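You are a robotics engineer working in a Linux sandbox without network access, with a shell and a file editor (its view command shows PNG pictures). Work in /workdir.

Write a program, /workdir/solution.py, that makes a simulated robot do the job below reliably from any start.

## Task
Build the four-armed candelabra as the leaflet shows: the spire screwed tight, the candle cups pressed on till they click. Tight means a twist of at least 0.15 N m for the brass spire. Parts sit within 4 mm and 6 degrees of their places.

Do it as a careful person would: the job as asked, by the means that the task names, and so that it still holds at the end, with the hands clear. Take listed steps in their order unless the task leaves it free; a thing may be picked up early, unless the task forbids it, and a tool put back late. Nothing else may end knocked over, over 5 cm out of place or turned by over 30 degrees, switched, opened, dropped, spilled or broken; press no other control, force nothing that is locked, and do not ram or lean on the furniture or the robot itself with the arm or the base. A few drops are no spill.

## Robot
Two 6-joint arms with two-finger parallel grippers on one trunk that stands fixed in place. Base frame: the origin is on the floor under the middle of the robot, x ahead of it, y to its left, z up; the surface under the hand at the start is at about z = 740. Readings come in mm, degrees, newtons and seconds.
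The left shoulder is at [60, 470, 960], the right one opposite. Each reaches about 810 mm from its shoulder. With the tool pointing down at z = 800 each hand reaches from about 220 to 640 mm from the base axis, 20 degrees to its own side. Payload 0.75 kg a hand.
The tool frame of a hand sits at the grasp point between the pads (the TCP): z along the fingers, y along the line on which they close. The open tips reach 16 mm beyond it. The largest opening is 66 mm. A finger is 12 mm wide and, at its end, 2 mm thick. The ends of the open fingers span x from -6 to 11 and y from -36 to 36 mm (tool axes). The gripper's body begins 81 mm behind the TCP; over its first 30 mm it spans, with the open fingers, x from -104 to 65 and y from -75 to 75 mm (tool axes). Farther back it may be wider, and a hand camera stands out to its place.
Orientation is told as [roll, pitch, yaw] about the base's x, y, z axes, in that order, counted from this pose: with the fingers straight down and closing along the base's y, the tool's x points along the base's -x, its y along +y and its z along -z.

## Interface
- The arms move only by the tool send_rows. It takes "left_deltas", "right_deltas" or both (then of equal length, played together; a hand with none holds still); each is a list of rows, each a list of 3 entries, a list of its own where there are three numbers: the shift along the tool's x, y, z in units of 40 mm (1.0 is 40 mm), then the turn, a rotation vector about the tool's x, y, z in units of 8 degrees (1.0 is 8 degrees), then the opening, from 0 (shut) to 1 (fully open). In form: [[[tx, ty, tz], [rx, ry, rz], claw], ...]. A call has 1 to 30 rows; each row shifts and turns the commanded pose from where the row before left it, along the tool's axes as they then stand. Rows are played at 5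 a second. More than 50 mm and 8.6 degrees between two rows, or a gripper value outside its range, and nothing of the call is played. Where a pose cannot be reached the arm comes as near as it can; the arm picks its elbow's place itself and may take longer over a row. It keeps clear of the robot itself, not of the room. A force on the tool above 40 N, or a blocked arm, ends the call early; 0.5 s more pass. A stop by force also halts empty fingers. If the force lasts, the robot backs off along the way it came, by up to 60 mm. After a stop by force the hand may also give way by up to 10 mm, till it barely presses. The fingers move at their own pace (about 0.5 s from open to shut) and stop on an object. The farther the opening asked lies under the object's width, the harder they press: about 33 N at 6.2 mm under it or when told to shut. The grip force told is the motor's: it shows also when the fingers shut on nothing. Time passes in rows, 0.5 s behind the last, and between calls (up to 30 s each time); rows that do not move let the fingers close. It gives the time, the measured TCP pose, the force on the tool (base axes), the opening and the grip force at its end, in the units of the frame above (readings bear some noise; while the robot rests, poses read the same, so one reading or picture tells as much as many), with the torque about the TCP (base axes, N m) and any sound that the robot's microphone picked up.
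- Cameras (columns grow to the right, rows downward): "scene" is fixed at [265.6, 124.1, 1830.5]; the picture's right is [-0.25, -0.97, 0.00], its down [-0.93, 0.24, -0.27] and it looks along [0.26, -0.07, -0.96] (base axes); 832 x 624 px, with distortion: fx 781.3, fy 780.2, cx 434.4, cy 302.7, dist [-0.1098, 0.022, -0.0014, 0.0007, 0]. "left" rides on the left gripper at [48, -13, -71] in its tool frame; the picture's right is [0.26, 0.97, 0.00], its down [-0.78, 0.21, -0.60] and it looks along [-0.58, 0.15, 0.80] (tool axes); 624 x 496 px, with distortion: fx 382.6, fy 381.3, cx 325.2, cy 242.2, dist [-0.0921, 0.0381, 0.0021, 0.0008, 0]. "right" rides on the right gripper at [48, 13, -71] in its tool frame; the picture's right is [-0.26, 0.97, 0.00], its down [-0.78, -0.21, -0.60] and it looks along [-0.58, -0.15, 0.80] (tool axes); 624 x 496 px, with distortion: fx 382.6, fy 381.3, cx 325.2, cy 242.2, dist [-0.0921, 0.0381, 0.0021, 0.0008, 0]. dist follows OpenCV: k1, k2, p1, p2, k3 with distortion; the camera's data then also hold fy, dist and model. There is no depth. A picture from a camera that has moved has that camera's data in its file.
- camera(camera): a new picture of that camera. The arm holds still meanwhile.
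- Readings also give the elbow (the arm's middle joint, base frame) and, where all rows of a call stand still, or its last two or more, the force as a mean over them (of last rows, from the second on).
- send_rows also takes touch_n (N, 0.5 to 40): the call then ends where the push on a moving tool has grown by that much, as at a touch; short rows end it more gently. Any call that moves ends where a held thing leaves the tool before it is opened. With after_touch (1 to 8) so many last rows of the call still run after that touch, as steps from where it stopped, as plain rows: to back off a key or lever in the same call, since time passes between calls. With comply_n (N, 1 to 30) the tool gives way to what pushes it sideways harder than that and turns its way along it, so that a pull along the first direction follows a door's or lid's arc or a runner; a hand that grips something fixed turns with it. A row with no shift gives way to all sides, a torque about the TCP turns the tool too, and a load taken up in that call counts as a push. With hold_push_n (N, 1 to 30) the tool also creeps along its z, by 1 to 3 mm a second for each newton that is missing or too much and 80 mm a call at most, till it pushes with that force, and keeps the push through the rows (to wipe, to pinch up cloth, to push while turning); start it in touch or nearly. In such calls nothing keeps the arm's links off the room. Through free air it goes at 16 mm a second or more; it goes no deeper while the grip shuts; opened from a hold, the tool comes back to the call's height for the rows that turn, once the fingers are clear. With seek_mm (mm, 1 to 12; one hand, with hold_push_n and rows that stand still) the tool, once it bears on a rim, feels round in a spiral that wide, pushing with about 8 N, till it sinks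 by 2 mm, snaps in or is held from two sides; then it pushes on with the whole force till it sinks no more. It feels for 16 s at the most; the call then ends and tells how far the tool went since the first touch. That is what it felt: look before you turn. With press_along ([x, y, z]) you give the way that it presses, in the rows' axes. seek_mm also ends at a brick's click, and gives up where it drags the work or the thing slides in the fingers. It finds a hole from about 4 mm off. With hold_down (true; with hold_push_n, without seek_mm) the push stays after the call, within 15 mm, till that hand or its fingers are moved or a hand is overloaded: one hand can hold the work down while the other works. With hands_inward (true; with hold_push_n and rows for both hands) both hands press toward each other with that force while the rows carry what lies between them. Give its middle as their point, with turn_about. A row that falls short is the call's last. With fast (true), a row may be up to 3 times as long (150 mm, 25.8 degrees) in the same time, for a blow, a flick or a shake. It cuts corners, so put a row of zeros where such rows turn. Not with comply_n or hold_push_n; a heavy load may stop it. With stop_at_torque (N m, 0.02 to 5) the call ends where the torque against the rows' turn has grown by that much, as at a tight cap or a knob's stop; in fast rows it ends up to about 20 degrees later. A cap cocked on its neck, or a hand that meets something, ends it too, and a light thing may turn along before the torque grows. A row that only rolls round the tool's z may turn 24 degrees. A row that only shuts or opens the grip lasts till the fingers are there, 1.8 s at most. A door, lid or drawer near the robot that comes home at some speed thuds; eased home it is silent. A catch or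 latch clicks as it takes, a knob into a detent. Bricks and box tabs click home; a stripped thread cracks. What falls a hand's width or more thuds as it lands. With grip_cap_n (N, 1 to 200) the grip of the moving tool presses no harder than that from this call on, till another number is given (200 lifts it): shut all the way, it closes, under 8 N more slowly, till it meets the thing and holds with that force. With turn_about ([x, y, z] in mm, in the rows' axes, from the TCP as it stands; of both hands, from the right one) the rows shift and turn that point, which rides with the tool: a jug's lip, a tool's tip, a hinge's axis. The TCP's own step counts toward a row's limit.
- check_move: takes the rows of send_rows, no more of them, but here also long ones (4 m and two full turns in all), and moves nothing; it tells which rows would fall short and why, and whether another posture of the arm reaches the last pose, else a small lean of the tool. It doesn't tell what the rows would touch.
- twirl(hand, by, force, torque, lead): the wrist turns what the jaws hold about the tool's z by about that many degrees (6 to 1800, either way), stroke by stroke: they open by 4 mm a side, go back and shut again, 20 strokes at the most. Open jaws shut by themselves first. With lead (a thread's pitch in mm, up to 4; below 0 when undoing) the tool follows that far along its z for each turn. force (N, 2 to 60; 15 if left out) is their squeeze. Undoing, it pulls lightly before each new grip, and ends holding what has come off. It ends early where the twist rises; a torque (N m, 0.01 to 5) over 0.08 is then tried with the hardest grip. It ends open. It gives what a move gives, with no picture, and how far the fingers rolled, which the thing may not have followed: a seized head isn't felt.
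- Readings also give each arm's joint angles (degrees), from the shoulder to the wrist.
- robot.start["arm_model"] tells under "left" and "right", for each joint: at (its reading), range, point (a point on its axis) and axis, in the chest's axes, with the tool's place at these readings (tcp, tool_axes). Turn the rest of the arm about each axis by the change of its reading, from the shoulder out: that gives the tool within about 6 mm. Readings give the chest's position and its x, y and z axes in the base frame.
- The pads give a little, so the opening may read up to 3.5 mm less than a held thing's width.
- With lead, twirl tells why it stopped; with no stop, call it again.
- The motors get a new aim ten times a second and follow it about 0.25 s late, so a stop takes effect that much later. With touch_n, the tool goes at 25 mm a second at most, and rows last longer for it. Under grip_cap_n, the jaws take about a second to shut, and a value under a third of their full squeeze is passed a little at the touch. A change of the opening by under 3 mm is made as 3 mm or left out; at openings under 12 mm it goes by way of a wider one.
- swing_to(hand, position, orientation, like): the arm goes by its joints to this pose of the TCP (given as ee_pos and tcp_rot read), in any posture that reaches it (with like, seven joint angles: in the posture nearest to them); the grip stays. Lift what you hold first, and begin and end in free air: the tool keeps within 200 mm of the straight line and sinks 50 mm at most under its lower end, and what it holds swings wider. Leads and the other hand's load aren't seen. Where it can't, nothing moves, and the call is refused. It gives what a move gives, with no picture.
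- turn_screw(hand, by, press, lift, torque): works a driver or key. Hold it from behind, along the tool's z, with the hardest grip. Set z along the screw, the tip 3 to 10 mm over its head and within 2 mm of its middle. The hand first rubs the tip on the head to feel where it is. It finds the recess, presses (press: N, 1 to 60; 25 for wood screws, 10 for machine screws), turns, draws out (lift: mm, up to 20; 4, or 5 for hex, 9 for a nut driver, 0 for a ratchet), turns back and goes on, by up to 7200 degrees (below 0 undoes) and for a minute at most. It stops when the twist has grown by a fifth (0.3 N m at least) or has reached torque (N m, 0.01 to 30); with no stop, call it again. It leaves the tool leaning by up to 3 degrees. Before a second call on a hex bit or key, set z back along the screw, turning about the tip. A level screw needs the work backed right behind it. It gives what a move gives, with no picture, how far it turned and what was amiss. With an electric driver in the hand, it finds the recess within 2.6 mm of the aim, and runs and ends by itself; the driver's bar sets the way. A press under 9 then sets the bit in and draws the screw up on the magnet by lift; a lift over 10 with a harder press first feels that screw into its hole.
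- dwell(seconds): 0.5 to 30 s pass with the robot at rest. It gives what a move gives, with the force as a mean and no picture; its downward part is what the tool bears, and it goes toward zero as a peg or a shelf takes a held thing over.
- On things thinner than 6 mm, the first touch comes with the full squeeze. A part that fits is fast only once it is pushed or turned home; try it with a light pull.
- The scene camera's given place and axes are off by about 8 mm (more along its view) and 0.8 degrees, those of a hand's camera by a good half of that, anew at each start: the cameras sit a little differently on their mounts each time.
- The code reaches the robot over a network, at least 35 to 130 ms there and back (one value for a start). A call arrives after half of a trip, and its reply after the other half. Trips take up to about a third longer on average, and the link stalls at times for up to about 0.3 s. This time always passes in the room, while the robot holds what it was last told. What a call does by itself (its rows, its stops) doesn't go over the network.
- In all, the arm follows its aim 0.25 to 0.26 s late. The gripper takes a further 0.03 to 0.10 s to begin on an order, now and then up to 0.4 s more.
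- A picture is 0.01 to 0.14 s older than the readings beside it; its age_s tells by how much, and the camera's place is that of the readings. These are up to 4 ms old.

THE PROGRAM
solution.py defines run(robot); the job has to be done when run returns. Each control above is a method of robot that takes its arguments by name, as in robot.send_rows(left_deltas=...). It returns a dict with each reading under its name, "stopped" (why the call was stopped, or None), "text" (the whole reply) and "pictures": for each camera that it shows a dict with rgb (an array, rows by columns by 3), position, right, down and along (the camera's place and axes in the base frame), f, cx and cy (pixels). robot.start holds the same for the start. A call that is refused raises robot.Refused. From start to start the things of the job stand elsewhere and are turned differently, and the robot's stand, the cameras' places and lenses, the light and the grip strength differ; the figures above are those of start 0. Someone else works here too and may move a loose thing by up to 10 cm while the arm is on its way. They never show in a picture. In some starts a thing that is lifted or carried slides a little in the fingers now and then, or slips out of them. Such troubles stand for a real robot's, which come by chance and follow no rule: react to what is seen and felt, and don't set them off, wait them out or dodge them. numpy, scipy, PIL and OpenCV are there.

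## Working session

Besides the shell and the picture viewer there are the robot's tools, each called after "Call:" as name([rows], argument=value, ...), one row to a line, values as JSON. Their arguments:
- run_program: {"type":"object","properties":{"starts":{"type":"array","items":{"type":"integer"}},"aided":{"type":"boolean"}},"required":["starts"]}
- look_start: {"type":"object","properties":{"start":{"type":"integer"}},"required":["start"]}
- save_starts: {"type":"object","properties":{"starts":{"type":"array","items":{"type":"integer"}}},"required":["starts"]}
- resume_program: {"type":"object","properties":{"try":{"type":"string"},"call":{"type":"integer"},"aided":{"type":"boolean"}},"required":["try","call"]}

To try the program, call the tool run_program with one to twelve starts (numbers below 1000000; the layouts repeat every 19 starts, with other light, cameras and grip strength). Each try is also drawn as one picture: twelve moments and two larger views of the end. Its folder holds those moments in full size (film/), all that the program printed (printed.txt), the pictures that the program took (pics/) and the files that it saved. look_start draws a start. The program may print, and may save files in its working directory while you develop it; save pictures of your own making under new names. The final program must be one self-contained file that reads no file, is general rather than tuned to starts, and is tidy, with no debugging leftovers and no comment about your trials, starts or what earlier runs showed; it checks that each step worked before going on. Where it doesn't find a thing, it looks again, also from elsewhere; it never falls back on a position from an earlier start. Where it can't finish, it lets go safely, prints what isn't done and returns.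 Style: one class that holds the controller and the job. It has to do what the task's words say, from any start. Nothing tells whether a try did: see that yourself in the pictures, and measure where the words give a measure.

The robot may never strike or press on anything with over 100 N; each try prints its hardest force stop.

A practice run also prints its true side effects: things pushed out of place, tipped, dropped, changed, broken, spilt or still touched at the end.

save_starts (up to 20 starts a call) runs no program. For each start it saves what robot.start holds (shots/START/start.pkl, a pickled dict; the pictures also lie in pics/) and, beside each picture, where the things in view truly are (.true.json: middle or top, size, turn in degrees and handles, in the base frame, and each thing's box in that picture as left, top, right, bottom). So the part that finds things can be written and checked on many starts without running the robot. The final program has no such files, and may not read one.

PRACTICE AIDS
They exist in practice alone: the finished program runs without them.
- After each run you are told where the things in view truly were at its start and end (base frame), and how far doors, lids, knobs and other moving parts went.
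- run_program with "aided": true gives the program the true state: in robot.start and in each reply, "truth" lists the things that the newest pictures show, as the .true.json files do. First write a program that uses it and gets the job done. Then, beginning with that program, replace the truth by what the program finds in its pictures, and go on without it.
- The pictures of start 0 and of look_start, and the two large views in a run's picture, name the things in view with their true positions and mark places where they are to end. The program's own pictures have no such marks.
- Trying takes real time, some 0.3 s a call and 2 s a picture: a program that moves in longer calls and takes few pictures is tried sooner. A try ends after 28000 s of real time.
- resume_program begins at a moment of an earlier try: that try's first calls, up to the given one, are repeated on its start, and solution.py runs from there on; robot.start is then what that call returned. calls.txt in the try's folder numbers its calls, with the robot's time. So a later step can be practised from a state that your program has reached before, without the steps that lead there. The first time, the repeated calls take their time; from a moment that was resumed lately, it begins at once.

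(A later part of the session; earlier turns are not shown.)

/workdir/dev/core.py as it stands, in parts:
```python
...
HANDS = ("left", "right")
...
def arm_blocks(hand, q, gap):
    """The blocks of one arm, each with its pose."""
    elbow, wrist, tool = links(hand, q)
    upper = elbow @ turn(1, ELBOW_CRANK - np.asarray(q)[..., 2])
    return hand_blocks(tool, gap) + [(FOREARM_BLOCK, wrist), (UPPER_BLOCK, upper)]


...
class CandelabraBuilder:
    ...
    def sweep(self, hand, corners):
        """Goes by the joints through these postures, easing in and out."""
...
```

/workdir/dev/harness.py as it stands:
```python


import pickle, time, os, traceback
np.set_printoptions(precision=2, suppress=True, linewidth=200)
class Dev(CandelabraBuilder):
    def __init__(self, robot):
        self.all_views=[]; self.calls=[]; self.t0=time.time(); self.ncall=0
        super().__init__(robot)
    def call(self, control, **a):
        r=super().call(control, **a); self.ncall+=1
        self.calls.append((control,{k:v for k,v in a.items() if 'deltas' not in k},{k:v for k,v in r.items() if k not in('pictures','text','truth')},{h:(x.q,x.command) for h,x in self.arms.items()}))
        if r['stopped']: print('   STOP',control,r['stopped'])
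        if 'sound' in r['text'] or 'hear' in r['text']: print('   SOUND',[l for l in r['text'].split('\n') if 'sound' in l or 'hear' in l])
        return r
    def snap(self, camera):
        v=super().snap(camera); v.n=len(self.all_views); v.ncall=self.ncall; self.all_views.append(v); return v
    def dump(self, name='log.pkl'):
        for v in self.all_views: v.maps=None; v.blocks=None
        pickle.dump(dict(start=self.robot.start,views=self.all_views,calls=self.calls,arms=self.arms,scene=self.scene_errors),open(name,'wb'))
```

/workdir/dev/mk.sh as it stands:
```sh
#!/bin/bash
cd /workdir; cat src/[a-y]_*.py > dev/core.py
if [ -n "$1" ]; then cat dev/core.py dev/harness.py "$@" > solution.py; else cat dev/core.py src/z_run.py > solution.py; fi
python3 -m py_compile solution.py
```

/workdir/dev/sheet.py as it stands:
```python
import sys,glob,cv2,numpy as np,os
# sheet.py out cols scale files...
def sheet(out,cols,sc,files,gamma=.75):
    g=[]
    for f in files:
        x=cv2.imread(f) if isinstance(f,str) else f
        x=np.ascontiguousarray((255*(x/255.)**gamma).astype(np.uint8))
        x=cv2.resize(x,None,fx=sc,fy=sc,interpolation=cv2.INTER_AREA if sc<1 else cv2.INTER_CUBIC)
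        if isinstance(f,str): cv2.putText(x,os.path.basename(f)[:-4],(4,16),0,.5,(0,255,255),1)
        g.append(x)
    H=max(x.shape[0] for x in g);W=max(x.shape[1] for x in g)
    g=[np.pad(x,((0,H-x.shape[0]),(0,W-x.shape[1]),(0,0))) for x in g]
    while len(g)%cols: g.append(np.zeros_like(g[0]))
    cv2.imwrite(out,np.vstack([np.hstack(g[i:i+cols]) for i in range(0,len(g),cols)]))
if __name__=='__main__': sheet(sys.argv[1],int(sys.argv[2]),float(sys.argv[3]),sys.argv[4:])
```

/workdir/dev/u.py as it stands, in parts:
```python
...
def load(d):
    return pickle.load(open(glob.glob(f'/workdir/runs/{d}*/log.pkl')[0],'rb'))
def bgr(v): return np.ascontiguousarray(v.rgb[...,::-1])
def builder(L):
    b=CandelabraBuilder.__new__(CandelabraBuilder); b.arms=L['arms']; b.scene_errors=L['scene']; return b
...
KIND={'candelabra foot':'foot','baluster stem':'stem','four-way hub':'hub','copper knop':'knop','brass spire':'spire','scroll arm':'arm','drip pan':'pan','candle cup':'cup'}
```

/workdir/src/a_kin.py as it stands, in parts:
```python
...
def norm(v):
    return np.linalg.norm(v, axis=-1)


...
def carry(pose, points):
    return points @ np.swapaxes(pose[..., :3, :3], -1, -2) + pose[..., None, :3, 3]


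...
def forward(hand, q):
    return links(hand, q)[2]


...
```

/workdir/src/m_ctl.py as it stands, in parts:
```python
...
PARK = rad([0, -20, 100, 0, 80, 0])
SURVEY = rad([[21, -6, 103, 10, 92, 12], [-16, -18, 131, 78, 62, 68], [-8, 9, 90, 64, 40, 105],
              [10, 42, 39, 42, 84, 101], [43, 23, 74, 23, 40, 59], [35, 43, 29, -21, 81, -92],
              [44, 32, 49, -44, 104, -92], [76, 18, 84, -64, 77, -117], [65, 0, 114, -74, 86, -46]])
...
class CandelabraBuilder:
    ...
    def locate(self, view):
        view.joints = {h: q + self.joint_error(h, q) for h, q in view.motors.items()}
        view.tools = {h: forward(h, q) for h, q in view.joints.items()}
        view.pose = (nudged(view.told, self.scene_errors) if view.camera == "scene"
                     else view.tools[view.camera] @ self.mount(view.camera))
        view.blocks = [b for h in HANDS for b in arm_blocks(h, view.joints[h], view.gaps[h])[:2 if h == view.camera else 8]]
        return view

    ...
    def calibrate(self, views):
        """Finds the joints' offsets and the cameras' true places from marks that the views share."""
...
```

View /workdir/view/a.png

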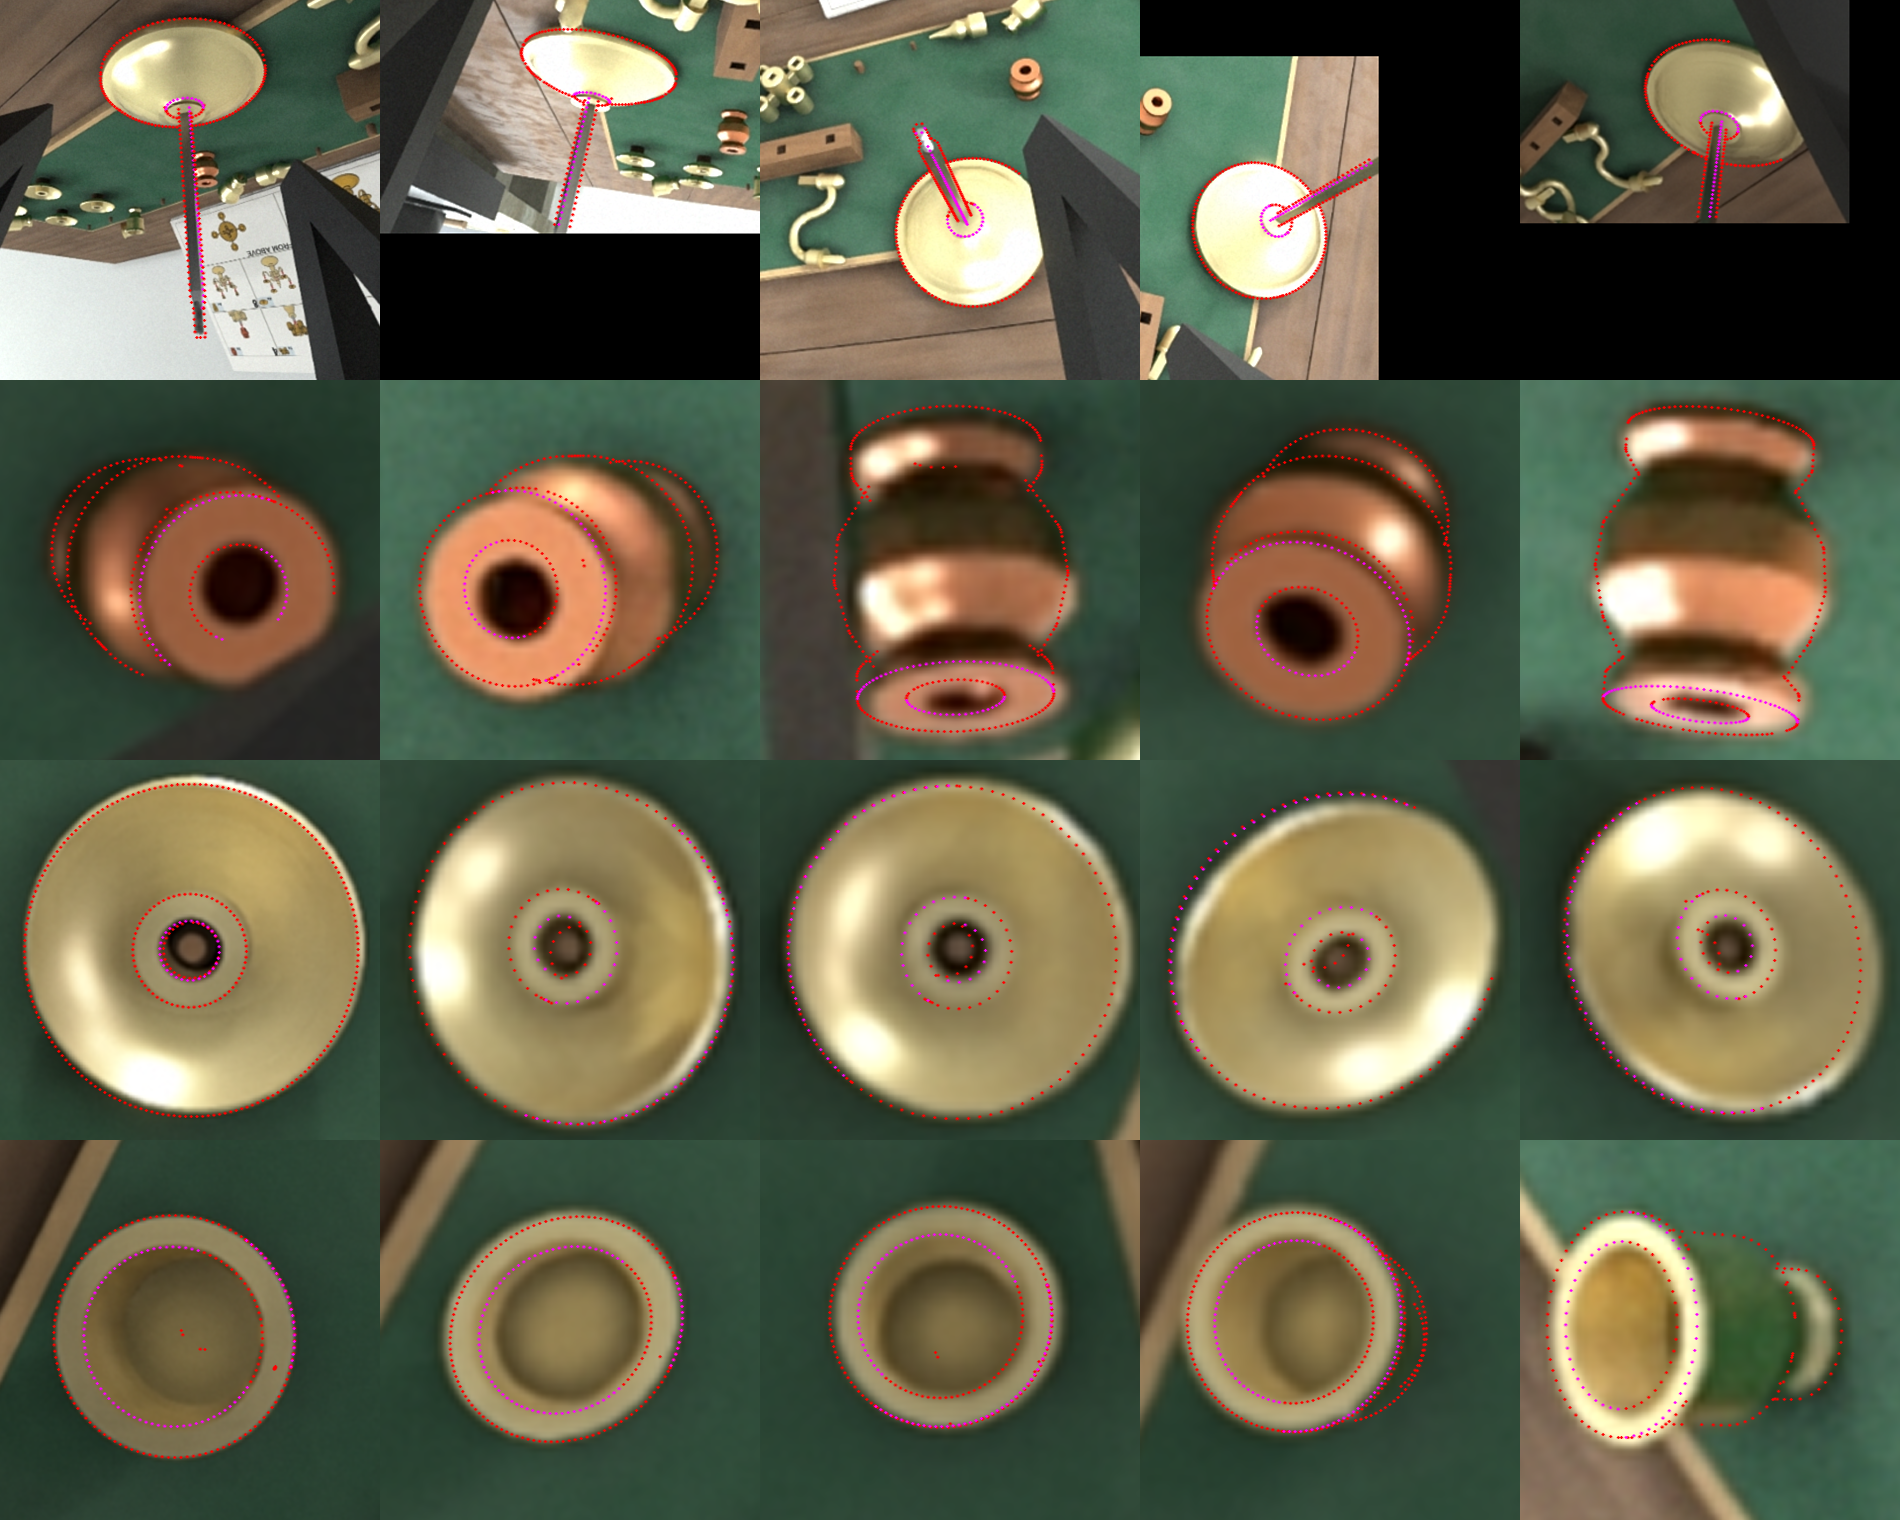

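```bash
cd /workdir; python3 - <<'E'
import sys; sys.path.insert(0,'dev')
from u import *
route=np.vstack([PARK,SURVEY,PARK])
for a,b in zip(route,route[1:]):
    P=np.vstack([carry(T,s.cloud) for q in np.linspace(a,b,15) for s,T in arm_blocks('left',q,66)])
    m=P[:,0]>330
    lf=(P[:,0]-286-.58*P[:,2])*.866; lm=(P[:,2]<1030)&(abs(P[:,1])<300)
    print(np.degrees(b),'minz tray',P[m,2].min().round(),'minz',P[:,2].min().round(),'leaflet',lf[lm].max().round() if lm.any() else None,'miny',P[:,1].min().round(), forward('left',b)[:3,3])
import glob
for s in range(19):
    d=json.load(open(f'shots/{s}/pics/000_scene.true.json'))
    f=[t for t in d['things'] if 'foot' in t['name']]
    print(s,[(t['centre'],t['tilt']) for t in f],sorted(set(t['name'] for t in d['things'])-set(KIND)),len(d['things']))
E
```

```text
[ 21.  -6. 103.  10.  92.  12.] minz tray 1021.0 minz 953.0 leaflet -487.0 miny 258.0 [ 322.8  332.  1033.8]
[-16. -18. 131.  78.  62.  68.] minz tray 999.0 minz 955.0 leaflet -475.0 miny 258.0 [ 407.5  390.2 1076.2]
[ -8.   9.  90.  64.  40. 105.] minz tray 999.0 minz 944.0 leaflet None miny 357.0 [ 615.2  431.5 1120.6]
[ 10.  42.  39.  42.  84. 101.] minz tray 1033.0 minz 924.0 leaflet None miny 220.0 [ 613.1  237.5 1047.5]
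[43. 23. 74. 23. 40. 59.] minz tray 1006.0 minz 924.0 leaflet -264.0 miny -14.0 [ 469.9   19.1 1040.4]
[ 35.  43.  29. -21.  81. -92.] minz tray 1006.0 minz 923.0 leaflet -263.0 miny -14.0 [ 608.6  172.2 1066. ]
[ 44.  32.  49. -44. 104. -92.] minz tray 1038.0 minz 923.0 leaflet None miny 50.0 [ 498.7  233.5 1084.5]
[  76.   18.   84.  -64.   77. -117.] minz tray 1047.0 minz 929.0 leaflet -550.0 miny -34.0 [ 343.2   57.2 1071.8]
[ 65.   0. 114. -74.  86. -46.] minz tray 1047.0 minz 938.0 leaflet -501.0 miny -34.0 [ 370.5  257.3 1082.2]
[  0. -20. 100.   0.  80.   0.] minz tray 1037.0 minz 951.0 leaflet -486.0 miny 116.0 [ 377.1  470.  1126.7]
0 [([481.0, 10.0, 845.0], 0)] [] 16
1 [([490.0, 21.0, 845.0], 0)] [] 16
2 [([520.0, -41.0, 845.0], 0)] [] 16
3 [([481.0, -72.0, 845.0], 0)] [] 16
4 [([389.0, 35.0, 842.0], 10)] [] 16
5 [([412.0, -12.0, 845.0], 0)] [] 16
6 [([424.0, 62.0, 845.0], 0)] [] 16
7 [([507.0, -108.0, 845.0], 0)] [] 16
8 [([408.0, -19.0, 845.0], 0)] [] 16
9 [([455.0, -37.0, 845.0], 0)] [] 16
10 [([388.0, -98.0, 842.0], 10)] [] 16
11 [([452.0, -170.0, 845.0], 0)] [] 16
12 [([436.0, 34.0, 845.0], 0)] [] 16
13 [([426.0, -47.0, 845.0], 0)] [] 16
14 [([394.0, -5.0, 843.0], 12)] [] 16
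15 [([379.0, 24.0, 841.0], 9)] [] 16
16 [([448.0, -72.0, 845.0], 0)] [] 16
17 [([382.0, -43.0, 842.0], 10)] [] 16
18 [([438.0, -92.0, 845.0], 0)] [] 16
```

```bash
cd /workdir; python3 - <<'E'
s=open('dev/harness.py').read()
s=s.replace("v=super().snap(camera);","v=super().snap(camera); v.truth=self.tap.last.get('truth');")
s=s.replace("        super().__init__(robot)\n","        self.tap=Tap(robot); super().__init__(self.tap)\n")
s=s.replace("class Dev(","""cv2.setNumThreads(1)
class Tap:
    def __init__(s,r): s.r=r; s.last={}
    def __getattr__(s,k): return getattr(s.r,k)
    def camera(s,**a): s.last=s.r.camera(**a); return s.last
class Dev(""")
open('dev/harness.py','w').write(s)
open('dev/mk.sh','w').write('''#!/bin/bash
cd /workdir; cat src/[a-y]_*.py > dev/core.py
if [ -n "$1" ]; then (echo 'import os; os.environ["OPENBLAS_NUM_THREADS"]="1"'; cat dev/core.py dev/harness.py "$@") > solution.py; else cat dev/core.py src/z_run.py > solution.py; fi
python3 -m py_compile solution.py
''')
E
cat > dev/exp4.py <<'E'
Dev.setup=lambda self: None
def run(robot):
    b=Dev(robot)
    try:
        b.sweep('left',[PARK]); b.sweep('right',[PARK]); b.snap('scene')
        for h in HANDS:
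            for q in SURVEY: b.sweep(h,[q]); b.snap(h)
            b.sweep(h,[PARK])
    finally: b.dump()
E
dev/mk.sh dev/exp4.py
```

```text
(no output)
```

Call:
run_program(starts=[19,20,21,22,23,24,25,26,27,28], aided=true)

```text
start 19: the program ran to its end; ended at 68 s after 41 calls; force stops 0; side effects: none; picture: runs/010_start19/film.png
truly, at the start (base frame, mm): candelabra foot middle [481.0, 10.0, 845.0], turned -88.0 degrees; baluster stem middle [566.0, 341.0, 785.0], turned -148.0 degrees; four-way hub middle [595.0, 248.0, 772.0], turned -43.0 degrees; copper knop middle [617.0, -91.0, 769.0], turned 166.0 degrees; scroll arm middle [409.0, 400.0, 754.0], turned -75.0 degrees; drip pan middle [451.0, -181.0, 765.0], turned -88.0 degrees; scroll arm middle [427.0, 113.0, 756.0], turned 178.0 degrees; drip pan middle [453.0, -271.0, 765.0], turned -88.0 degrees; scroll arm middle [431.0, 351.0, 761.0], turned 100.0 degrees; drip pan middle [536.0, -179.0, 765.0], turned -88.0 degrees; scroll arm middle [394.0, 266.0, 756.0], turned -106.0 degrees; drip pan middle [538.0, -269.0, 765.0], turned -88.0 degrees; brass spire middle [563.0, 116.0, 762.0], turned 52.0 degrees; candle cup middle [541.0, -111.0, 765.0], turned -99.0 degrees; candle cup middle [616.0, -187.0, 771.0], turned -88.0 degrees; candle cup middle [474.0, -96.0, 765.0], turned -173.0 degrees
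truly, at the end (base frame, mm): candelabra foot middle [481.0, 10.0, 845.0], turned -88.0 degrees; baluster stem middle [566.0, 341.0, 785.0], turned -148.0 degrees; four-way hub middle [595.0, 248.0, 772.0], turned -43.0 degrees; copper knop middle [617.0, -91.0, 769.0], turned 166.0 degrees; scroll arm middle [409.0, 400.0, 754.0], turned -75.0 degrees; drip pan middle [451.0, -181.0, 765.0], turned -88.0 degrees; scroll arm middle [427.0, 113.0, 756.0], turned 178.0 degrees; drip pan middle [453.0, -271.0, 765.0], turned -88.0 degrees; scroll arm middle [431.0, 351.0, 761.0], turned 100.0 degrees; drip pan middle [536.0, -179.0, 765.0], turned -88.0 degrees; scroll arm middle [394.0, 266.0, 756.0], turned -106.0 degrees; drip pan middle [538.0, -269.0, 765.0], turned -88.0 degrees; brass spire middle [563.0, 116.0, 762.0], turned 52.0 degrees; candle cup middle [541.0, -111.0, 765.0], turned -99.0 degrees; candle cup middle [616.0, -187.0, 771.0], turned -88.0 degrees; candle cup middle [474.0, -96.0, 765.0], turned -173.0 degrees

start 20: the program ran to its end; ended at 68 s after 41 calls; force stops 0; side effects: none; picture: runs/010_start20/film.png
truly, at the start (base frame, mm): candelabra foot middle [490.0, 21.0, 845.0], turned 89.0 degrees; baluster stem middle [617.0, 425.0, 760.0], turned -170.0 degrees; four-way hub middle [609.0, 244.0, 772.0], turned -46.0 degrees; copper knop middle [567.0, -93.0, 769.0], turned 164.0 degrees; scroll arm middle [439.0, 373.0, 754.0], turned -31.0 degrees; drip pan middle [446.0, -178.0, 765.0], turned -91.0 degrees; scroll arm middle [434.0, 222.0, 760.0], turned -124.0 degrees; drip pan middle [445.0, -268.0, 765.0], turned -91.0 degrees; scroll arm middle [444.0, 149.0, 760.0], turned -162.0 degrees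; drip pan middle [531.0, -180.0, 765.0], turned -91.0 degrees; scroll arm middle [485.0, 186.0, 794.0], turned 179.0 degrees; drip pan middle [529.0, -270.0, 765.0], turned -91.0 degrees; brass spire middle [614.0, -28.0, 763.0], turned -16.0 degrees; candle cup middle [602.0, -210.0, 765.0], turned 123.0 degrees; candle cup middle [630.0, 54.0, 765.0], turned -156.0 degrees; candle cup middle [423.0, -119.0, 765.0], turned -36.0 degrees
truly, at the end (base frame, mm): candelabra foot middle [490.0, 21.0, 845.0], turned 89.0 degrees; baluster stem middle [617.0, 425.0, 760.0], turned -170.0 degrees; four-way hub middle [609.0, 244.0, 772.0], turned -46.0 degrees; copper knop middle [567.0, -93.0, 769.0], turned 164.0 degrees; scroll arm middle [439.0, 373.0, 754.0], turned -31.0 degrees; drip pan middle [446.0, -178.0, 765.0], turned -91.0 degrees; scroll arm middle [434.0, 222.0, 760.0], turned -124.0 degrees; drip pan middle [445.0, -268.0, 765.0], turned -91.0 degrees; scroll arm middle [444.0, 149.0, 760.0], turned -162.0 degrees; drip pan middle [531.0, -180.0, 765.0], turned -91.0 degrees; scroll arm middle [485.0, 186.0, 794.0], turned 179.0 degrees; drip pan middle [529.0, -270.0, 765.0], turned -91.0 degrees; brass spire middle [614.0, -28.0, 763.0], turned -16.0 degrees; candle cup middle [602.0, -210.0, 765.0], turned 123.0 degrees; candle cup middle [630.0, 54.0, 765.0], turned -156.0 degrees; candle cup middle [423.0, -119.0, 765.0], turned -36.0 degrees

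start 21: the program ran to its end; ended at 69 s after 41 calls; force stops 0; side effects: none; picture: runs/010_start21/film.png
truly, at the start (base frame, mm): candelabra foot middle [520.0, -41.0, 845.0], turned -79.0 degrees; baluster stem middle [633.0, 353.0, 785.0], turned -41.0 degrees; four-way hub middle [464.0, 363.0, 771.0], turned 174.0 degrees; copper knop middle [552.0, 150.0, 769.0], turned -176.0 degrees; scroll arm middle [402.0, 159.0, 757.0], turned 98.0 degrees; drip pan middle [454.0, -194.0, 765.0], turned -89.0 degrees; scroll arm middle [628.0, 219.0, 758.0], turned 153.0 degrees; drip pan middle [456.0, -284.0, 765.0], turned -89.0 degrees; scroll arm middle [480.0, 221.0, 794.0], turned -179.0 degrees; drip pan middle [539.0, -193.0, 765.0], turned -89.0 degrees; scroll arm middle [508.0, 92.0, 760.0], turned 113.0 degrees; drip pan middle [541.0, -283.0, 765.0], turned -89.0 degrees; brass spire middle [558.0, 104.0, 762.0], turned 127.0 degrees; candle cup middle [630.0, -39.0, 765.0], turned 122.0 degrees; candle cup middle [641.0, 36.0, 765.0], turned 156.0 degrees; candle cup middle [595.0, -332.0, 765.0], turned 53.0 degrees
truly, at the end (base frame, mm): candelabra foot middle [520.0, -41.0, 845.0], turned -79.0 degrees; baluster stem middle [633.0, 353.0, 785.0], turned -41.0 degrees; four-way hub middle [464.0, 363.0, 771.0], turned 174.0 degrees; copper knop middle [552.0, 150.0, 769.0], turned -176.0 degrees; scroll arm middle [402.0, 159.0, 757.0], turned 98.0 degrees; drip pan middle [454.0, -194.0, 765.0], turned -89.0 degrees; scroll arm middle [628.0, 219.0, 758.0], turned 153.0 degrees; drip pan middle [456.0, -284.0, 765.0], turned -89.0 degrees; scroll arm middle [480.0, 221.0, 794.0], turned -179.0 degrees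; drip pan middle [539.0, -193.0, 765.0], turned -89.0 degrees; scroll arm middle [508.0, 92.0, 760.0], turned 113.0 degrees; drip pan middle [541.0, -283.0, 765.0], turned -89.0 degrees; brass spire middle [558.0, 104.0, 762.0], turned 127.0 degrees; candle cup middle [630.0, -39.0, 765.0], turned 122.0 degrees; candle cup middle [641.0, 36.0, 765.0], turned 156.0 degrees; candle cup middle [595.0, -332.0, 765.0], turned 53.0 degrees

start 22: the program ran to its end; ended at 67 s after 41 calls; force stops 0; side effects: none; picture: runs/010_start22/film.png
truly, at the start (base frame, mm): candelabra foot middle [481.0, -72.0, 845.0], turned 119.0 degrees; baluster stem middle [484.0, 359.0, 773.0], turned 86.0 degrees; four-way hub middle [623.0, 227.0, 772.0], turned 99.0 degrees; copper knop middle [549.0, 144.0, 769.0], turned -1.0 degrees; scroll arm middle [466.0, 308.0, 794.0], turned -178.0 degrees; drip pan middle [450.0, -208.0, 765.0], turned -88.0 degrees; scroll arm middle [588.0, 330.0, 760.0], turned 19.0 degrees; drip pan middle [453.0, -298.0, 765.0], turned -88.0 degrees; scroll arm middle [389.0, 224.0, 757.0], turned 98.0 degrees; drip pan middle [535.0, -205.0, 765.0], turned -88.0 degrees; scroll arm middle [390.0, 71.0, 755.0], turned -5.0 degrees; drip pan middle [537.0, -295.0, 765.0], turned -88.0 degrees; brass spire middle [536.0, 60.0, 762.0], turned 100.0 degrees; candle cup middle [676.0, -138.0, 752.0], turned 5.0 degrees; candle cup middle [640.0, -56.0, 765.0], turned 175.0 degrees; candle cup middle [626.0, -313.0, 765.0], turned 11.0 degrees
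truly, at the end (base frame, mm): candelabra foot middle [481.0, -72.0, 845.0], turned 119.0 degrees; baluster stem middle [484.0, 359.0, 773.0], turned 86.0 degrees; four-way hub middle [623.0, 227.0, 772.0], turned 99.0 degrees; copper knop middle [549.0, 144.0, 769.0], turned -1.0 degrees; scroll arm middle [466.0, 308.0, 794.0], turned -178.0 degrees; drip pan middle [450.0, -208.0, 765.0], turned -88.0 degrees; scroll arm middle [588.0, 330.0, 760.0], turned 19.0 degrees; drip pan middle [453.0, -298.0, 765.0], turned -88.0 degrees; scroll arm middle [389.0, 224.0, 757.0], turned 98.0 degrees; drip pan middle [535.0, -205.0, 765.0], turned -88.0 degrees; scroll arm middle [390.0, 71.0, 755.0], turned -5.0 degrees; drip pan middle [537.0, -295.0, 765.0], turned -88.0 degrees; brass spire middle [536.0, 60.0, 762.0], turned 100.0 degrees; candle cup middle [676.0, -138.0, 752.0], turned 5.0 degrees; candle cup middle [640.0, -56.0, 765.0], turned 175.0 degrees; candle cup middle [626.0, -313.0, 765.0], turned 11.0 degrees

start 23: the program ran to its end; ended at 69 s after 41 calls; force stops 0; side effects: none; picture: runs/010_start23/film.png
truly, at the start (base frame, mm): candelabra foot middle [389.0, 35.0, 842.0], turned 48.0 degrees; baluster stem middle [611.0, 316.0, 785.0], turned -90.0 degrees; four-way hub middle [606.0, 231.0, 772.0], turned -45.0 degrees; copper knop middle [599.0, 139.0, 769.0], turned 81.0 degrees; scroll arm middle [478.0, 429.0, 748.0], turned -24.0 degrees; drip pan middle [451.0, -194.0, 765.0], turned -90.0 degrees; scroll arm middle [483.0, 271.0, 794.0], turned 180.0 degrees; drip pan middle [451.0, -284.0, 765.0], turned -90.0 degrees; scroll arm middle [483.0, 221.0, 794.0], turned 180.0 degrees; drip pan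 middle [536.0, -194.0, 765.0], turned -90.0 degrees; scroll arm middle [403.0, -129.0, 755.0], turned 34.0 degrees; drip pan middle [536.0, -284.0, 765.0], turned -90.0 degrees; brass spire middle [570.0, 58.0, 762.0], turned -9.0 degrees; candle cup middle [621.0, 23.0, 765.0], turned 9.0 degrees; candle cup middle [561.0, -18.0, 765.0], turned 51.0 degrees; candle cup middle [660.0, -256.0, 759.0], turned 47.0 degrees
truly, at the end (base frame, mm): candelabra foot middle [389.0, 35.0, 842.0], turned 48.0 degrees; baluster stem middle [611.0, 316.0, 785.0], turned -90.0 degrees; four-way hub middle [606.0, 231.0, 772.0], turned -45.0 degrees; copper knop middle [599.0, 139.0, 769.0], turned 81.0 degrees; scroll arm middle [478.0, 429.0, 748.0], turned -24.0 degrees; drip pan middle [451.0, -194.0, 765.0], turned -90.0 degrees; scroll arm middle [483.0, 271.0, 794.0], turned 180.0 degrees; drip pan middle [451.0, -284.0, 765.0], turned -90.0 degrees; scroll arm middle [483.0, 221.0, 794.0], turned 180.0 degrees; drip pan middle [536.0, -194.0, 765.0], turned -90.0 degrees; scroll arm middle [403.0, -129.0, 755.0], turned 34.0 degrees; drip pan middle [536.0, -284.0, 765.0], turned -90.0 degrees; brass spire middle [570.0, 58.0, 762.0], turned -9.0 degrees; candle cup middle [621.0, 23.0, 765.0], turned 9.0 degrees; candle cup middle [561.0, -18.0, 765.0], turned 51.0 degrees; candle cup middle [660.0, -256.0, 759.0], turned 47.0 degrees

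start 24: the program ran to its end; ended at 69 s after 41 calls; force stops 0; side effects: none; picture: runs/010_start24/film.png
truly, at the start (base frame, mm): candelabra foot middle [412.0, -12.0, 845.0], turned -39.0 degrees; baluster stem middle [575.0, 352.0, 785.0], turned 42.0 degrees; four-way hub middle [606.0, 231.0, 772.0], turned -45.0 degrees; copper knop middle [550.0, 124.0, 769.0], turned 3.0 degrees; scroll arm middle [492.0, 336.0, 760.0], turned -134.0 degrees; drip pan middle [451.0, -194.0, 765.0], turned -90.0 degrees; scroll arm middle [484.0, 271.0, 794.0], turned 180.0 degrees; drip pan middle [451.0, -284.0, 765.0], turned -90.0 degrees; scroll arm middle [483.0, 221.0, 794.0], turned 180.0 degrees; drip pan middle [536.0, -194.0, 765.0], turned -90.0 degrees; scroll arm middle [435.0, 172.0, 758.0], turned 21.0 degrees; drip pan middle [536.0, -284.0, 765.0], turned -90.0 degrees; brass spire middle [668.0, 85.0, 753.0], turned -55.0 degrees; candle cup middle [611.0, -70.0, 765.0], turned -24.0 degrees; candle cup middle [687.0, -190.0, 753.0], turned -131.0 degrees; candle cup middle [662.0, -298.0, 759.0], turned 27.0 degrees
truly, at the end (base frame, mm): candelabra foot middle [412.0, -12.0, 845.0], turned -39.0 degrees; baluster stem middle [575.0, 352.0, 785.0], turned 42.0 degrees; four-way hub middle [606.0, 231.0, 772.0], turned -45.0 degrees; copper knop middle [550.0, 124.0, 769.0], turned 3.0 degrees; scroll arm middle [492.0, 336.0, 760.0], turned -134.0 degrees; drip pan middle [451.0, -194.0, 765.0], turned -90.0 degrees; scroll arm middle [484.0, 271.0, 794.0], turned 180.0 degrees; drip pan middle [451.0, -284.0, 765.0], turned -90.0 degrees; scroll arm middle [483.0, 221.0, 794.0], turned 180.0 degrees; drip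 pan middle [536.0, -194.0, 765.0], turned -90.0 degrees; scroll arm middle [435.0, 172.0, 758.0], turned 21.0 degrees; drip pan middle [536.0, -284.0, 765.0], turned -90.0 degrees; brass spire middle [668.0, 85.0, 753.0], turned -55.0 degrees; candle cup middle [611.0, -70.0, 765.0], turned -24.0 degrees; candle cup middle [687.0, -190.0, 753.0], turned -131.0 degrees; candle cup middle [662.0, -298.0, 759.0], turned 27.0 degrees

start 25: the program ran to its end; ended at 67 s after 41 calls; force stops 0; side effects: none; picture: runs/010_start25/film.png
truly, at the start (base frame, mm): candelabra foot middle [424.0, 62.0, 845.0], turned 153.0 degrees; baluster stem middle [515.0, 433.0, 758.0], turned 178.0 degrees; four-way hub middle [606.0, 231.0, 772.0], turned -45.0 degrees; copper knop middle [546.0, -13.0, 769.0], turned 136.0 degrees; scroll arm middle [439.0, 333.0, 760.0], turned 172.0 degrees; drip pan middle [451.0, -194.0, 765.0], turned -90.0 degrees; scroll arm middle [483.0, 271.0, 794.0], turned 180.0 degrees; drip pan middle [451.0, -284.0, 765.0], turned -90.0 degrees; scroll arm middle [454.0, 193.0, 760.0], turned 165.0 degrees; drip pan middle [536.0, -194.0, 765.0], turned -90.0 degrees; scroll arm middle [630.0, 330.0, 756.0], turned 93.0 degrees; drip pan middle [536.0, -284.0, 765.0], turned -90.0 degrees; brass spire middle [627.0, 38.0, 763.0], turned 166.0 degrees; candle cup middle [624.0, -26.0, 765.0], turned 53.0 degrees; candle cup middle [616.0, -204.0, 771.0], turned -90.0 degrees; candle cup middle [687.0, -287.0, 753.0], turned -31.0 degrees
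truly, at the end (base frame, mm): candelabra foot middle [424.0, 62.0, 845.0], turned 153.0 degrees; baluster stem middle [515.0, 433.0, 758.0], turned 178.0 degrees; four-way hub middle [606.0, 231.0, 772.0], turned -45.0 degrees; copper knop middle [546.0, -13.0, 769.0], turned 136.0 degrees; scroll arm middle [439.0, 333.0, 760.0], turned 172.0 degrees; drip pan middle [451.0, -194.0, 765.0], turned -90.0 degrees; scroll arm middle [483.0, 271.0, 794.0], turned 180.0 degrees; drip pan middle [451.0, -284.0, 765.0], turned -90.0 degrees; scroll arm middle [454.0, 193.0, 760.0], turned 165.0 degrees; drip pan middle [536.0, -194.0, 765.0], turned -90.0 degrees; scroll arm middle [630.0, 330.0, 756.0], turned 93.0 degrees; drip pan middle [536.0, -284.0, 765.0], turned -90.0 degrees; brass spire middle [627.0, 38.0, 763.0], turned 166.0 degrees; candle cup middle [624.0, -26.0, 765.0], turned 53.0 degrees; candle cup middle [616.0, -204.0, 771.0], turned -90.0 degrees; candle cup middle [687.0, -287.0, 753.0], turned -31.0 degrees

start 26: the program ran to its end; ended at 71 s after 41 calls; force stops 0; side effects: none; picture: runs/010_start26/film.png
truly, at the start (base frame, mm): candelabra foot middle [507.0, -108.0, 845.0], turned 171.0 degrees; baluster stem middle [441.0, 325.0, 773.0], turned -162.0 degrees; four-way hub middle [606.0, 181.0, 772.0], turned -45.0 degrees; copper knop middle [540.0, 77.0, 769.0], turned -91.0 degrees; scroll arm middle [507.0, 269.0, 781.0], turned 79.0 degrees; drip pan middle [451.0, -244.0, 765.0], turned -90.0 degrees; scroll arm middle [614.0, 312.0, 757.0], turned 72.0 degrees; drip pan middle [451.0, -334.0, 765.0], turned -90.0 degrees; scroll arm middle [483.0, 54.0, 760.0], turned 160.0 degrees; drip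 pan middle [536.0, -244.0, 765.0], turned -90.0 degrees; scroll arm middle [402.0, 128.0, 755.0], turned -12.0 degrees; drip pan middle [536.0, -334.0, 765.0], turned -90.0 degrees; brass spire middle [613.0, -97.0, 763.0], turned 74.0 degrees; candle cup middle [613.0, 21.0, 765.0], turned 146.0 degrees; candle cup middle [596.0, -311.0, 765.0], turned 114.0 degrees; candle cup middle [573.0, -428.0, 758.0], turned -104.0 degrees
truly, at the end (base frame, mm): candelabra foot middle [507.0, -108.0, 845.0], turned 171.0 degrees; baluster stem middle [441.0, 325.0, 773.0], turned -162.0 degrees; four-way hub middle [606.0, 181.0, 772.0], turned -45.0 degrees; copper knop middle [540.0, 77.0, 769.0], turned -91.0 degrees; scroll arm middle [507.0, 269.0, 781.0], turned 79.0 degrees; drip pan middle [451.0, -244.0, 765.0], turned -90.0 degrees; scroll arm middle [614.0, 312.0, 757.0], turned 72.0 degrees; drip pan middle [451.0, -334.0, 765.0], turned -90.0 degrees; scroll arm middle [483.0, 54.0, 760.0], turned 160.0 degrees; drip pan middle [536.0, -244.0, 765.0], turned -90.0 degrees; scroll arm middle [402.0, 128.0, 755.0], turned -12.0 degrees; drip pan middle [536.0, -334.0, 765.0], turned -90.0 degrees; brass spire middle [613.0, -97.0, 763.0], turned 74.0 degrees; candle cup middle [613.0, 21.0, 765.0], turned 146.0 degrees; candle cup middle [596.0, -311.0, 765.0], turned 114.0 degrees; candle cup middle [573.0, -428.0, 758.0], turned -104.0 degrees

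start 27: the program ran to its end; ended at 70 s after 41 calls; force stops 0; side effects: none; picture: runs/010_start27/film.png
truly, at the start (base frame, mm): candelabra foot middle [408.0, -19.0, 845.0], turned -49.0 degrees; baluster stem middle [658.0, 351.0, 773.0], turned -27.0 degrees; four-way hub middle [562.0, 349.0, 772.0], turned 97.0 degrees; copper knop middle [641.0, 31.0, 769.0], turned -146.0 degrees; scroll arm middle [471.0, 404.0, 748.0], turned -50.0 degrees; drip pan middle [448.0, -192.0, 765.0], turned -89.0 degrees; scroll arm middle [473.0, 273.0, 794.0], turned -179.0 degrees; drip pan middle [449.0, -282.0, 765.0], turned -89.0 degrees; scroll arm middle [355.0, 276.0, 748.0], turned 52.0 degrees; drip pan middle [533.0, -191.0, 765.0], turned -89.0 degrees; scroll arm middle [439.0, 235.0, 760.0], turned -58.0 degrees; drip pan middle [534.0, -281.0, 765.0], turned -89.0 degrees; brass spire middle [575.0, 27.0, 762.0], turned 20.0 degrees; candle cup middle [590.0, -206.0, 764.0], turned -80.0 degrees; candle cup middle [559.0, -112.0, 765.0], turned -84.0 degrees; candle cup middle [447.0, -384.0, 753.0], turned -65.0 degrees
truly, at the end (base frame, mm): candelabra foot middle [408.0, -19.0, 845.0], turned -49.0 degrees; baluster stem middle [658.0, 351.0, 773.0], turned -27.0 degrees; four-way hub middle [562.0, 349.0, 772.0], turned 97.0 degrees; copper knop middle [641.0, 31.0, 769.0], turned -146.0 degrees; scroll arm middle [471.0, 404.0, 748.0], turned -50.0 degrees; drip pan middle [448.0, -192.0, 765.0], turned -89.0 degrees; scroll arm middle [473.0, 273.0, 794.0], turned -179.0 degrees; drip pan middle [449.0, -282.0, 765.0], turned -89.0 degrees; scroll arm middle [355.0, 276.0, 748.0], turned 52.0 degrees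; drip pan middle [533.0, -191.0, 765.0], turned -89.0 degrees; scroll arm middle [439.0, 235.0, 760.0], turned -58.0 degrees; drip pan middle [534.0, -281.0, 765.0], turned -89.0 degrees; brass spire middle [575.0, 27.0, 762.0], turned 20.0 degrees; candle cup middle [590.0, -206.0, 764.0], turned -80.0 degrees; candle cup middle [559.0, -112.0, 765.0], turned -84.0 degrees; candle cup middle [447.0, -384.0, 753.0], turned -65.0 degrees

start 28: the program ran to its end; ended at 68 s after 41 calls; force stops 0; side effects: none; picture: runs/010_start28/film.png
truly, at the start (base frame, mm): candelabra foot middle [455.0, -37.0, 845.0], turned -7.0 degrees; baluster stem middle [593.0, 330.0, 785.0], turned -124.0 degrees; four-way hub middle [606.0, 231.0, 772.0], turned -45.0 degrees; copper knop middle [618.0, 107.0, 769.0], turned -44.0 degrees; scroll arm middle [452.0, 342.0, 757.0], turned -70.0 degrees; drip pan middle [451.0, -194.0, 765.0], turned -90.0 degrees; scroll arm middle [388.0, 248.0, 778.0], turned -8.0 degrees; drip pan middle [451.0, -284.0, 765.0], turned -90.0 degrees; scroll arm middle [446.0, 106.0, 760.0], turned 162.0 degrees; drip pan middle [536.0, -194.0, 765.0], turned -90.0 degrees; scroll arm middle [484.0, 171.0, 794.0], turned 180.0 degrees; drip pan middle [536.0, -284.0, 765.0], turned -90.0 degrees; brass spire middle [591.0, 61.0, 762.0], turned -135.0 degrees; candle cup middle [627.0, -184.0, 765.0], turned -3.0 degrees; candle cup middle [598.0, -75.0, 765.0], turned 59.0 degrees; candle cup middle [646.0, -390.0, 753.0], turned -165.0 degrees
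truly, at the end (base frame, mm): candelabra foot middle [455.0, -37.0, 845.0], turned -7.0 degrees; baluster stem middle [593.0, 330.0, 785.0], turned -124.0 degrees; four-way hub middle [606.0, 231.0, 772.0], turned -45.0 degrees; copper knop middle [618.0, 107.0, 769.0], turned -44.0 degrees; scroll arm middle [452.0, 342.0, 757.0], turned -70.0 degrees; drip pan middle [451.0, -194.0, 765.0], turned -90.0 degrees; scroll arm middle [388.0, 248.0, 778.0], turned -8.0 degrees; drip pan middle [451.0, -284.0, 765.0], turned -90.0 degrees; scroll arm middle [446.0, 106.0, 760.0], turned 162.0 degrees; drip pan middle [536.0, -194.0, 765.0], turned -90.0 degrees; scroll arm middle [484.0, 171.0, 794.0], turned 180.0 degrees; drip pan middle [536.0, -284.0, 765.0], turned -90.0 degrees; brass spire middle [591.0, 61.0, 762.0], turned -135.0 degrees; candle cup middle [627.0, -184.0, 765.0], turned -3.0 degrees; candle cup middle [598.0, -75.0, 765.0], turned 59.0 degrees; candle cup middle [646.0, -390.0, 753.0], turned -165.0 degrees
```

```bash
cd /workdir; mkdir -p surv; cat > dev/calall.py <<'E'
from u import *
cv2.setNumThreads(1)
for d in sys.argv[1:]:
    L=pickle.load(open(d+'/log.pkl','rb')); b=builder(L); V=L['views'][:19]; t=time.time()
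    r=b.calibrate(V); L['scene']=b.scene_errors; L['views']=V; L['marks']=r.marks; L['calls']=None; L['start']=None
    for v in V: v.blocks=None
    n=int(d.split('start')[-1]); pickle.dump(L,open(f'surv/{n}.pkl','wb'))
    m=r.marks; tb=m[(abs(m[:,2]-740)<6)&(m[:,0]>220)&(m[:,0]<700)]
    A=np.c_[np.ones(len(tb)),tb[:,0]-450,tb[:,1]]; w=np.ones(len(tb))
    for i in range(10): c=np.linalg.lstsq(A*w[:,None],tb[:,2]*w,rcond=None)[0]; w=1/np.sqrt(1+((A@c-tb[:,2])/.7)**2)
    print(n,round(time.time()-t,1),r.sightings.min(),r.sightings[0],len(m),len(tb),'table',c*[1,300,300],np.sqrt(np.diag(r.covariance))[[0,1,2,3,4,5]]*573)
E
(python3 dev/calall.py runs/010_start{19,20,21,22,23} & python3 dev/calall.py runs/010_start{24,25,26,27,28}; wait)
cat >> dev/u.py <<'E'
def surv(n):
    L=pickle.load(open(f'/workdir/surv/{n}.pkl','rb')); b=builder(L)
    for v in L['views']: b.locate(v)
    T=[]
    for v in L['views']:
        for t in (v.truth or []):
            if not any(norm(np.subtract(t['centre'],o['centre']))<5 for o in T): T.append(t)
    L['truth']=T
    return L,b
E
python3 - <<'E'
import sys; sys.path.insert(0,'dev')
from u import *
ims=[]
for n in range(19,29):
    L,b=surv(n); print(len(L['truth']),end=' '); ims.append(bgr(L['views'][0]))
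sheet('view/a.png',4,.6,ims,gamma=.9)
E
```

```text
24 13.6 111 435 726 4 table [657.4 112.5   4. ] [0.3 0.5 0.5 0.2 0.2 3.9]
25 14.0 90 348 709 7 table [741.2  -0.4   0.5] [0.3 0.5 0.5 0.2 0.3 3.9]
26 14.5 113 490 695 15 table [747.9  -9.2  -4. ] [0.3 0.5 0.5 0.2 0.2 3.9]
27 15.3 97 390 645 17 table [743.3  -3.1  -0.1] [0.3 0.5 0.5 0.2 0.2 3.9]
28 15.7 54 145 471 2 table [   0.  1723.4  839.3] [0.3 0.6 0.5 0.2 0.3 3.9]
19 12.7 117 366 641 7 table [739.1  -2.6  -4. ] [0.3 0.5 0.5 0.2 0.2 3.9]
20 15.8 92 400 580 7 table [741.8   5.1   0. ] [0.3 0.5 0.5 0.2 0.2 3.9]
21 16.2 97 416 729 12 table [737.2   3.   -0.2] [0.3 0.5 0.5 0.2 0.2 3.9]
22 17.1 142 355 611 5 table [745.1  -8.7   0.7] [0.3 0.5 0.5 0.2 0.2 3.9]
23 14.6 70 453 529 15 table [743.4  -7.9   0.2] [0.3 0.5 0.5 0.2 0.3 3.9]
16 16 16 16 16 16 16 16 16 16 
```

View /workdir/view/a.png

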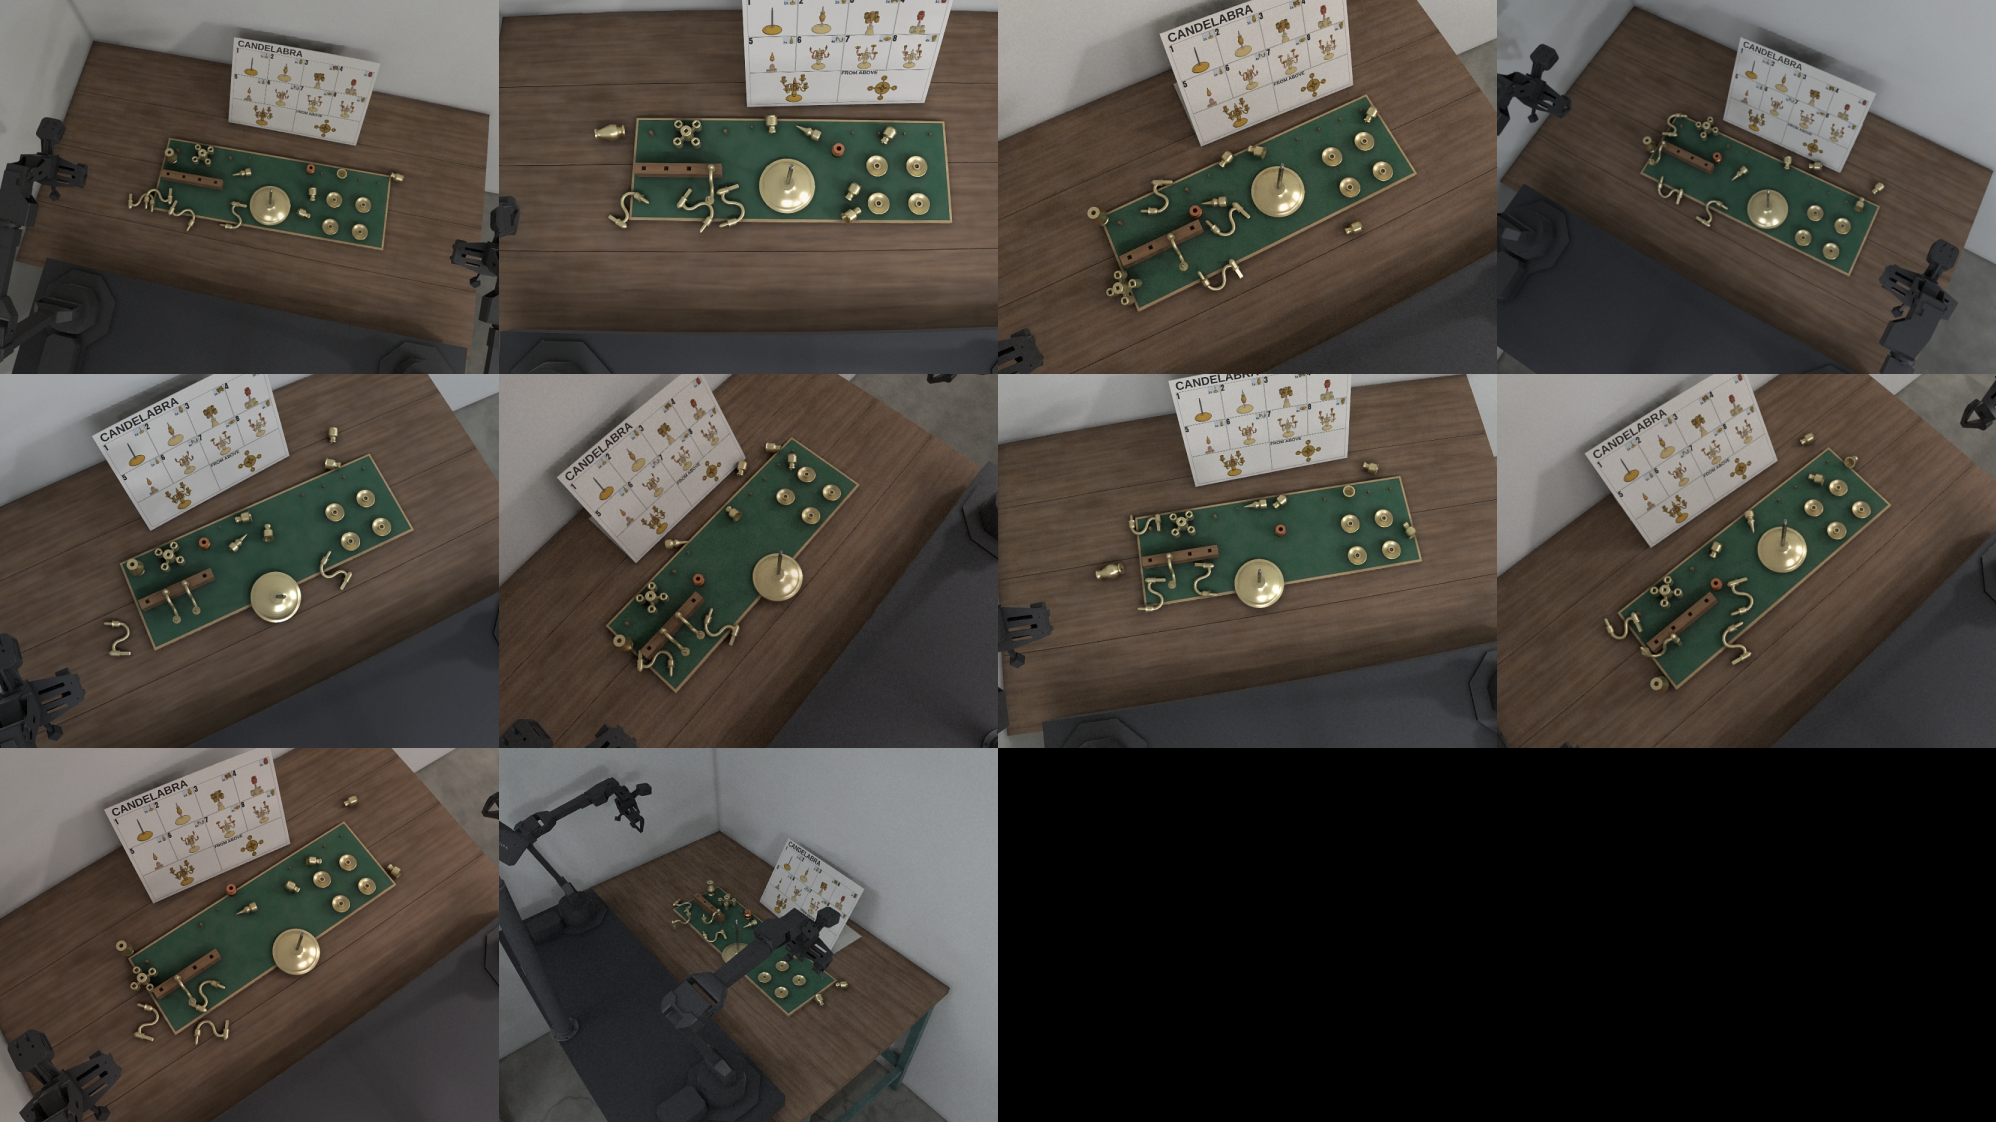

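```bash
cd /workdir; cat > dev/col.py <<'E'
from u import *
ims=[]
for n in (19,21,24,28):
    L,b=surv(n)
    for cam in ('scene','left','right'):
        H=np.zeros((160,200)); C=np.zeros((160,200,3))
        for v in L['views']:
            if v.camera!=cam: continue
            im=cv2.GaussianBlur(v.rgb.astype(np.float32),(0,0),.8).reshape(-1,3); im=im[(im.max(1)<250)&(im.max(1)>50)]; l=np.log(im+4)
            x=np.clip(((l[:,0]-l[:,1])+.9)*120,0,199).astype(int); y=np.clip((1-(l[:,1]-l[:,2]))*120,0,159).astype(int)
            np.add.at(H,(y,x),1); np.add.at(C,(y,x),im)
        im=(C/np.maximum(H,1)[...,None])[...,::-1]; im=im*(np.clip(np.log1p(H)/np.log(H.max())*1.6,0,1.3))[...,None]*1.3
        im=np.clip(im,0,255).astype(np.uint8); im[120]=80; im[:,108]=80; ims.append(im)
sheet('view/a.png',6,1.55,ims,gamma=1)
L,b=surv(21); sheet('view/b.png',5,.6,[bgr(v) for v in L['views'][1:11]],gamma=1)
E
python3 dev/col.py
```

```text
(no output)
```

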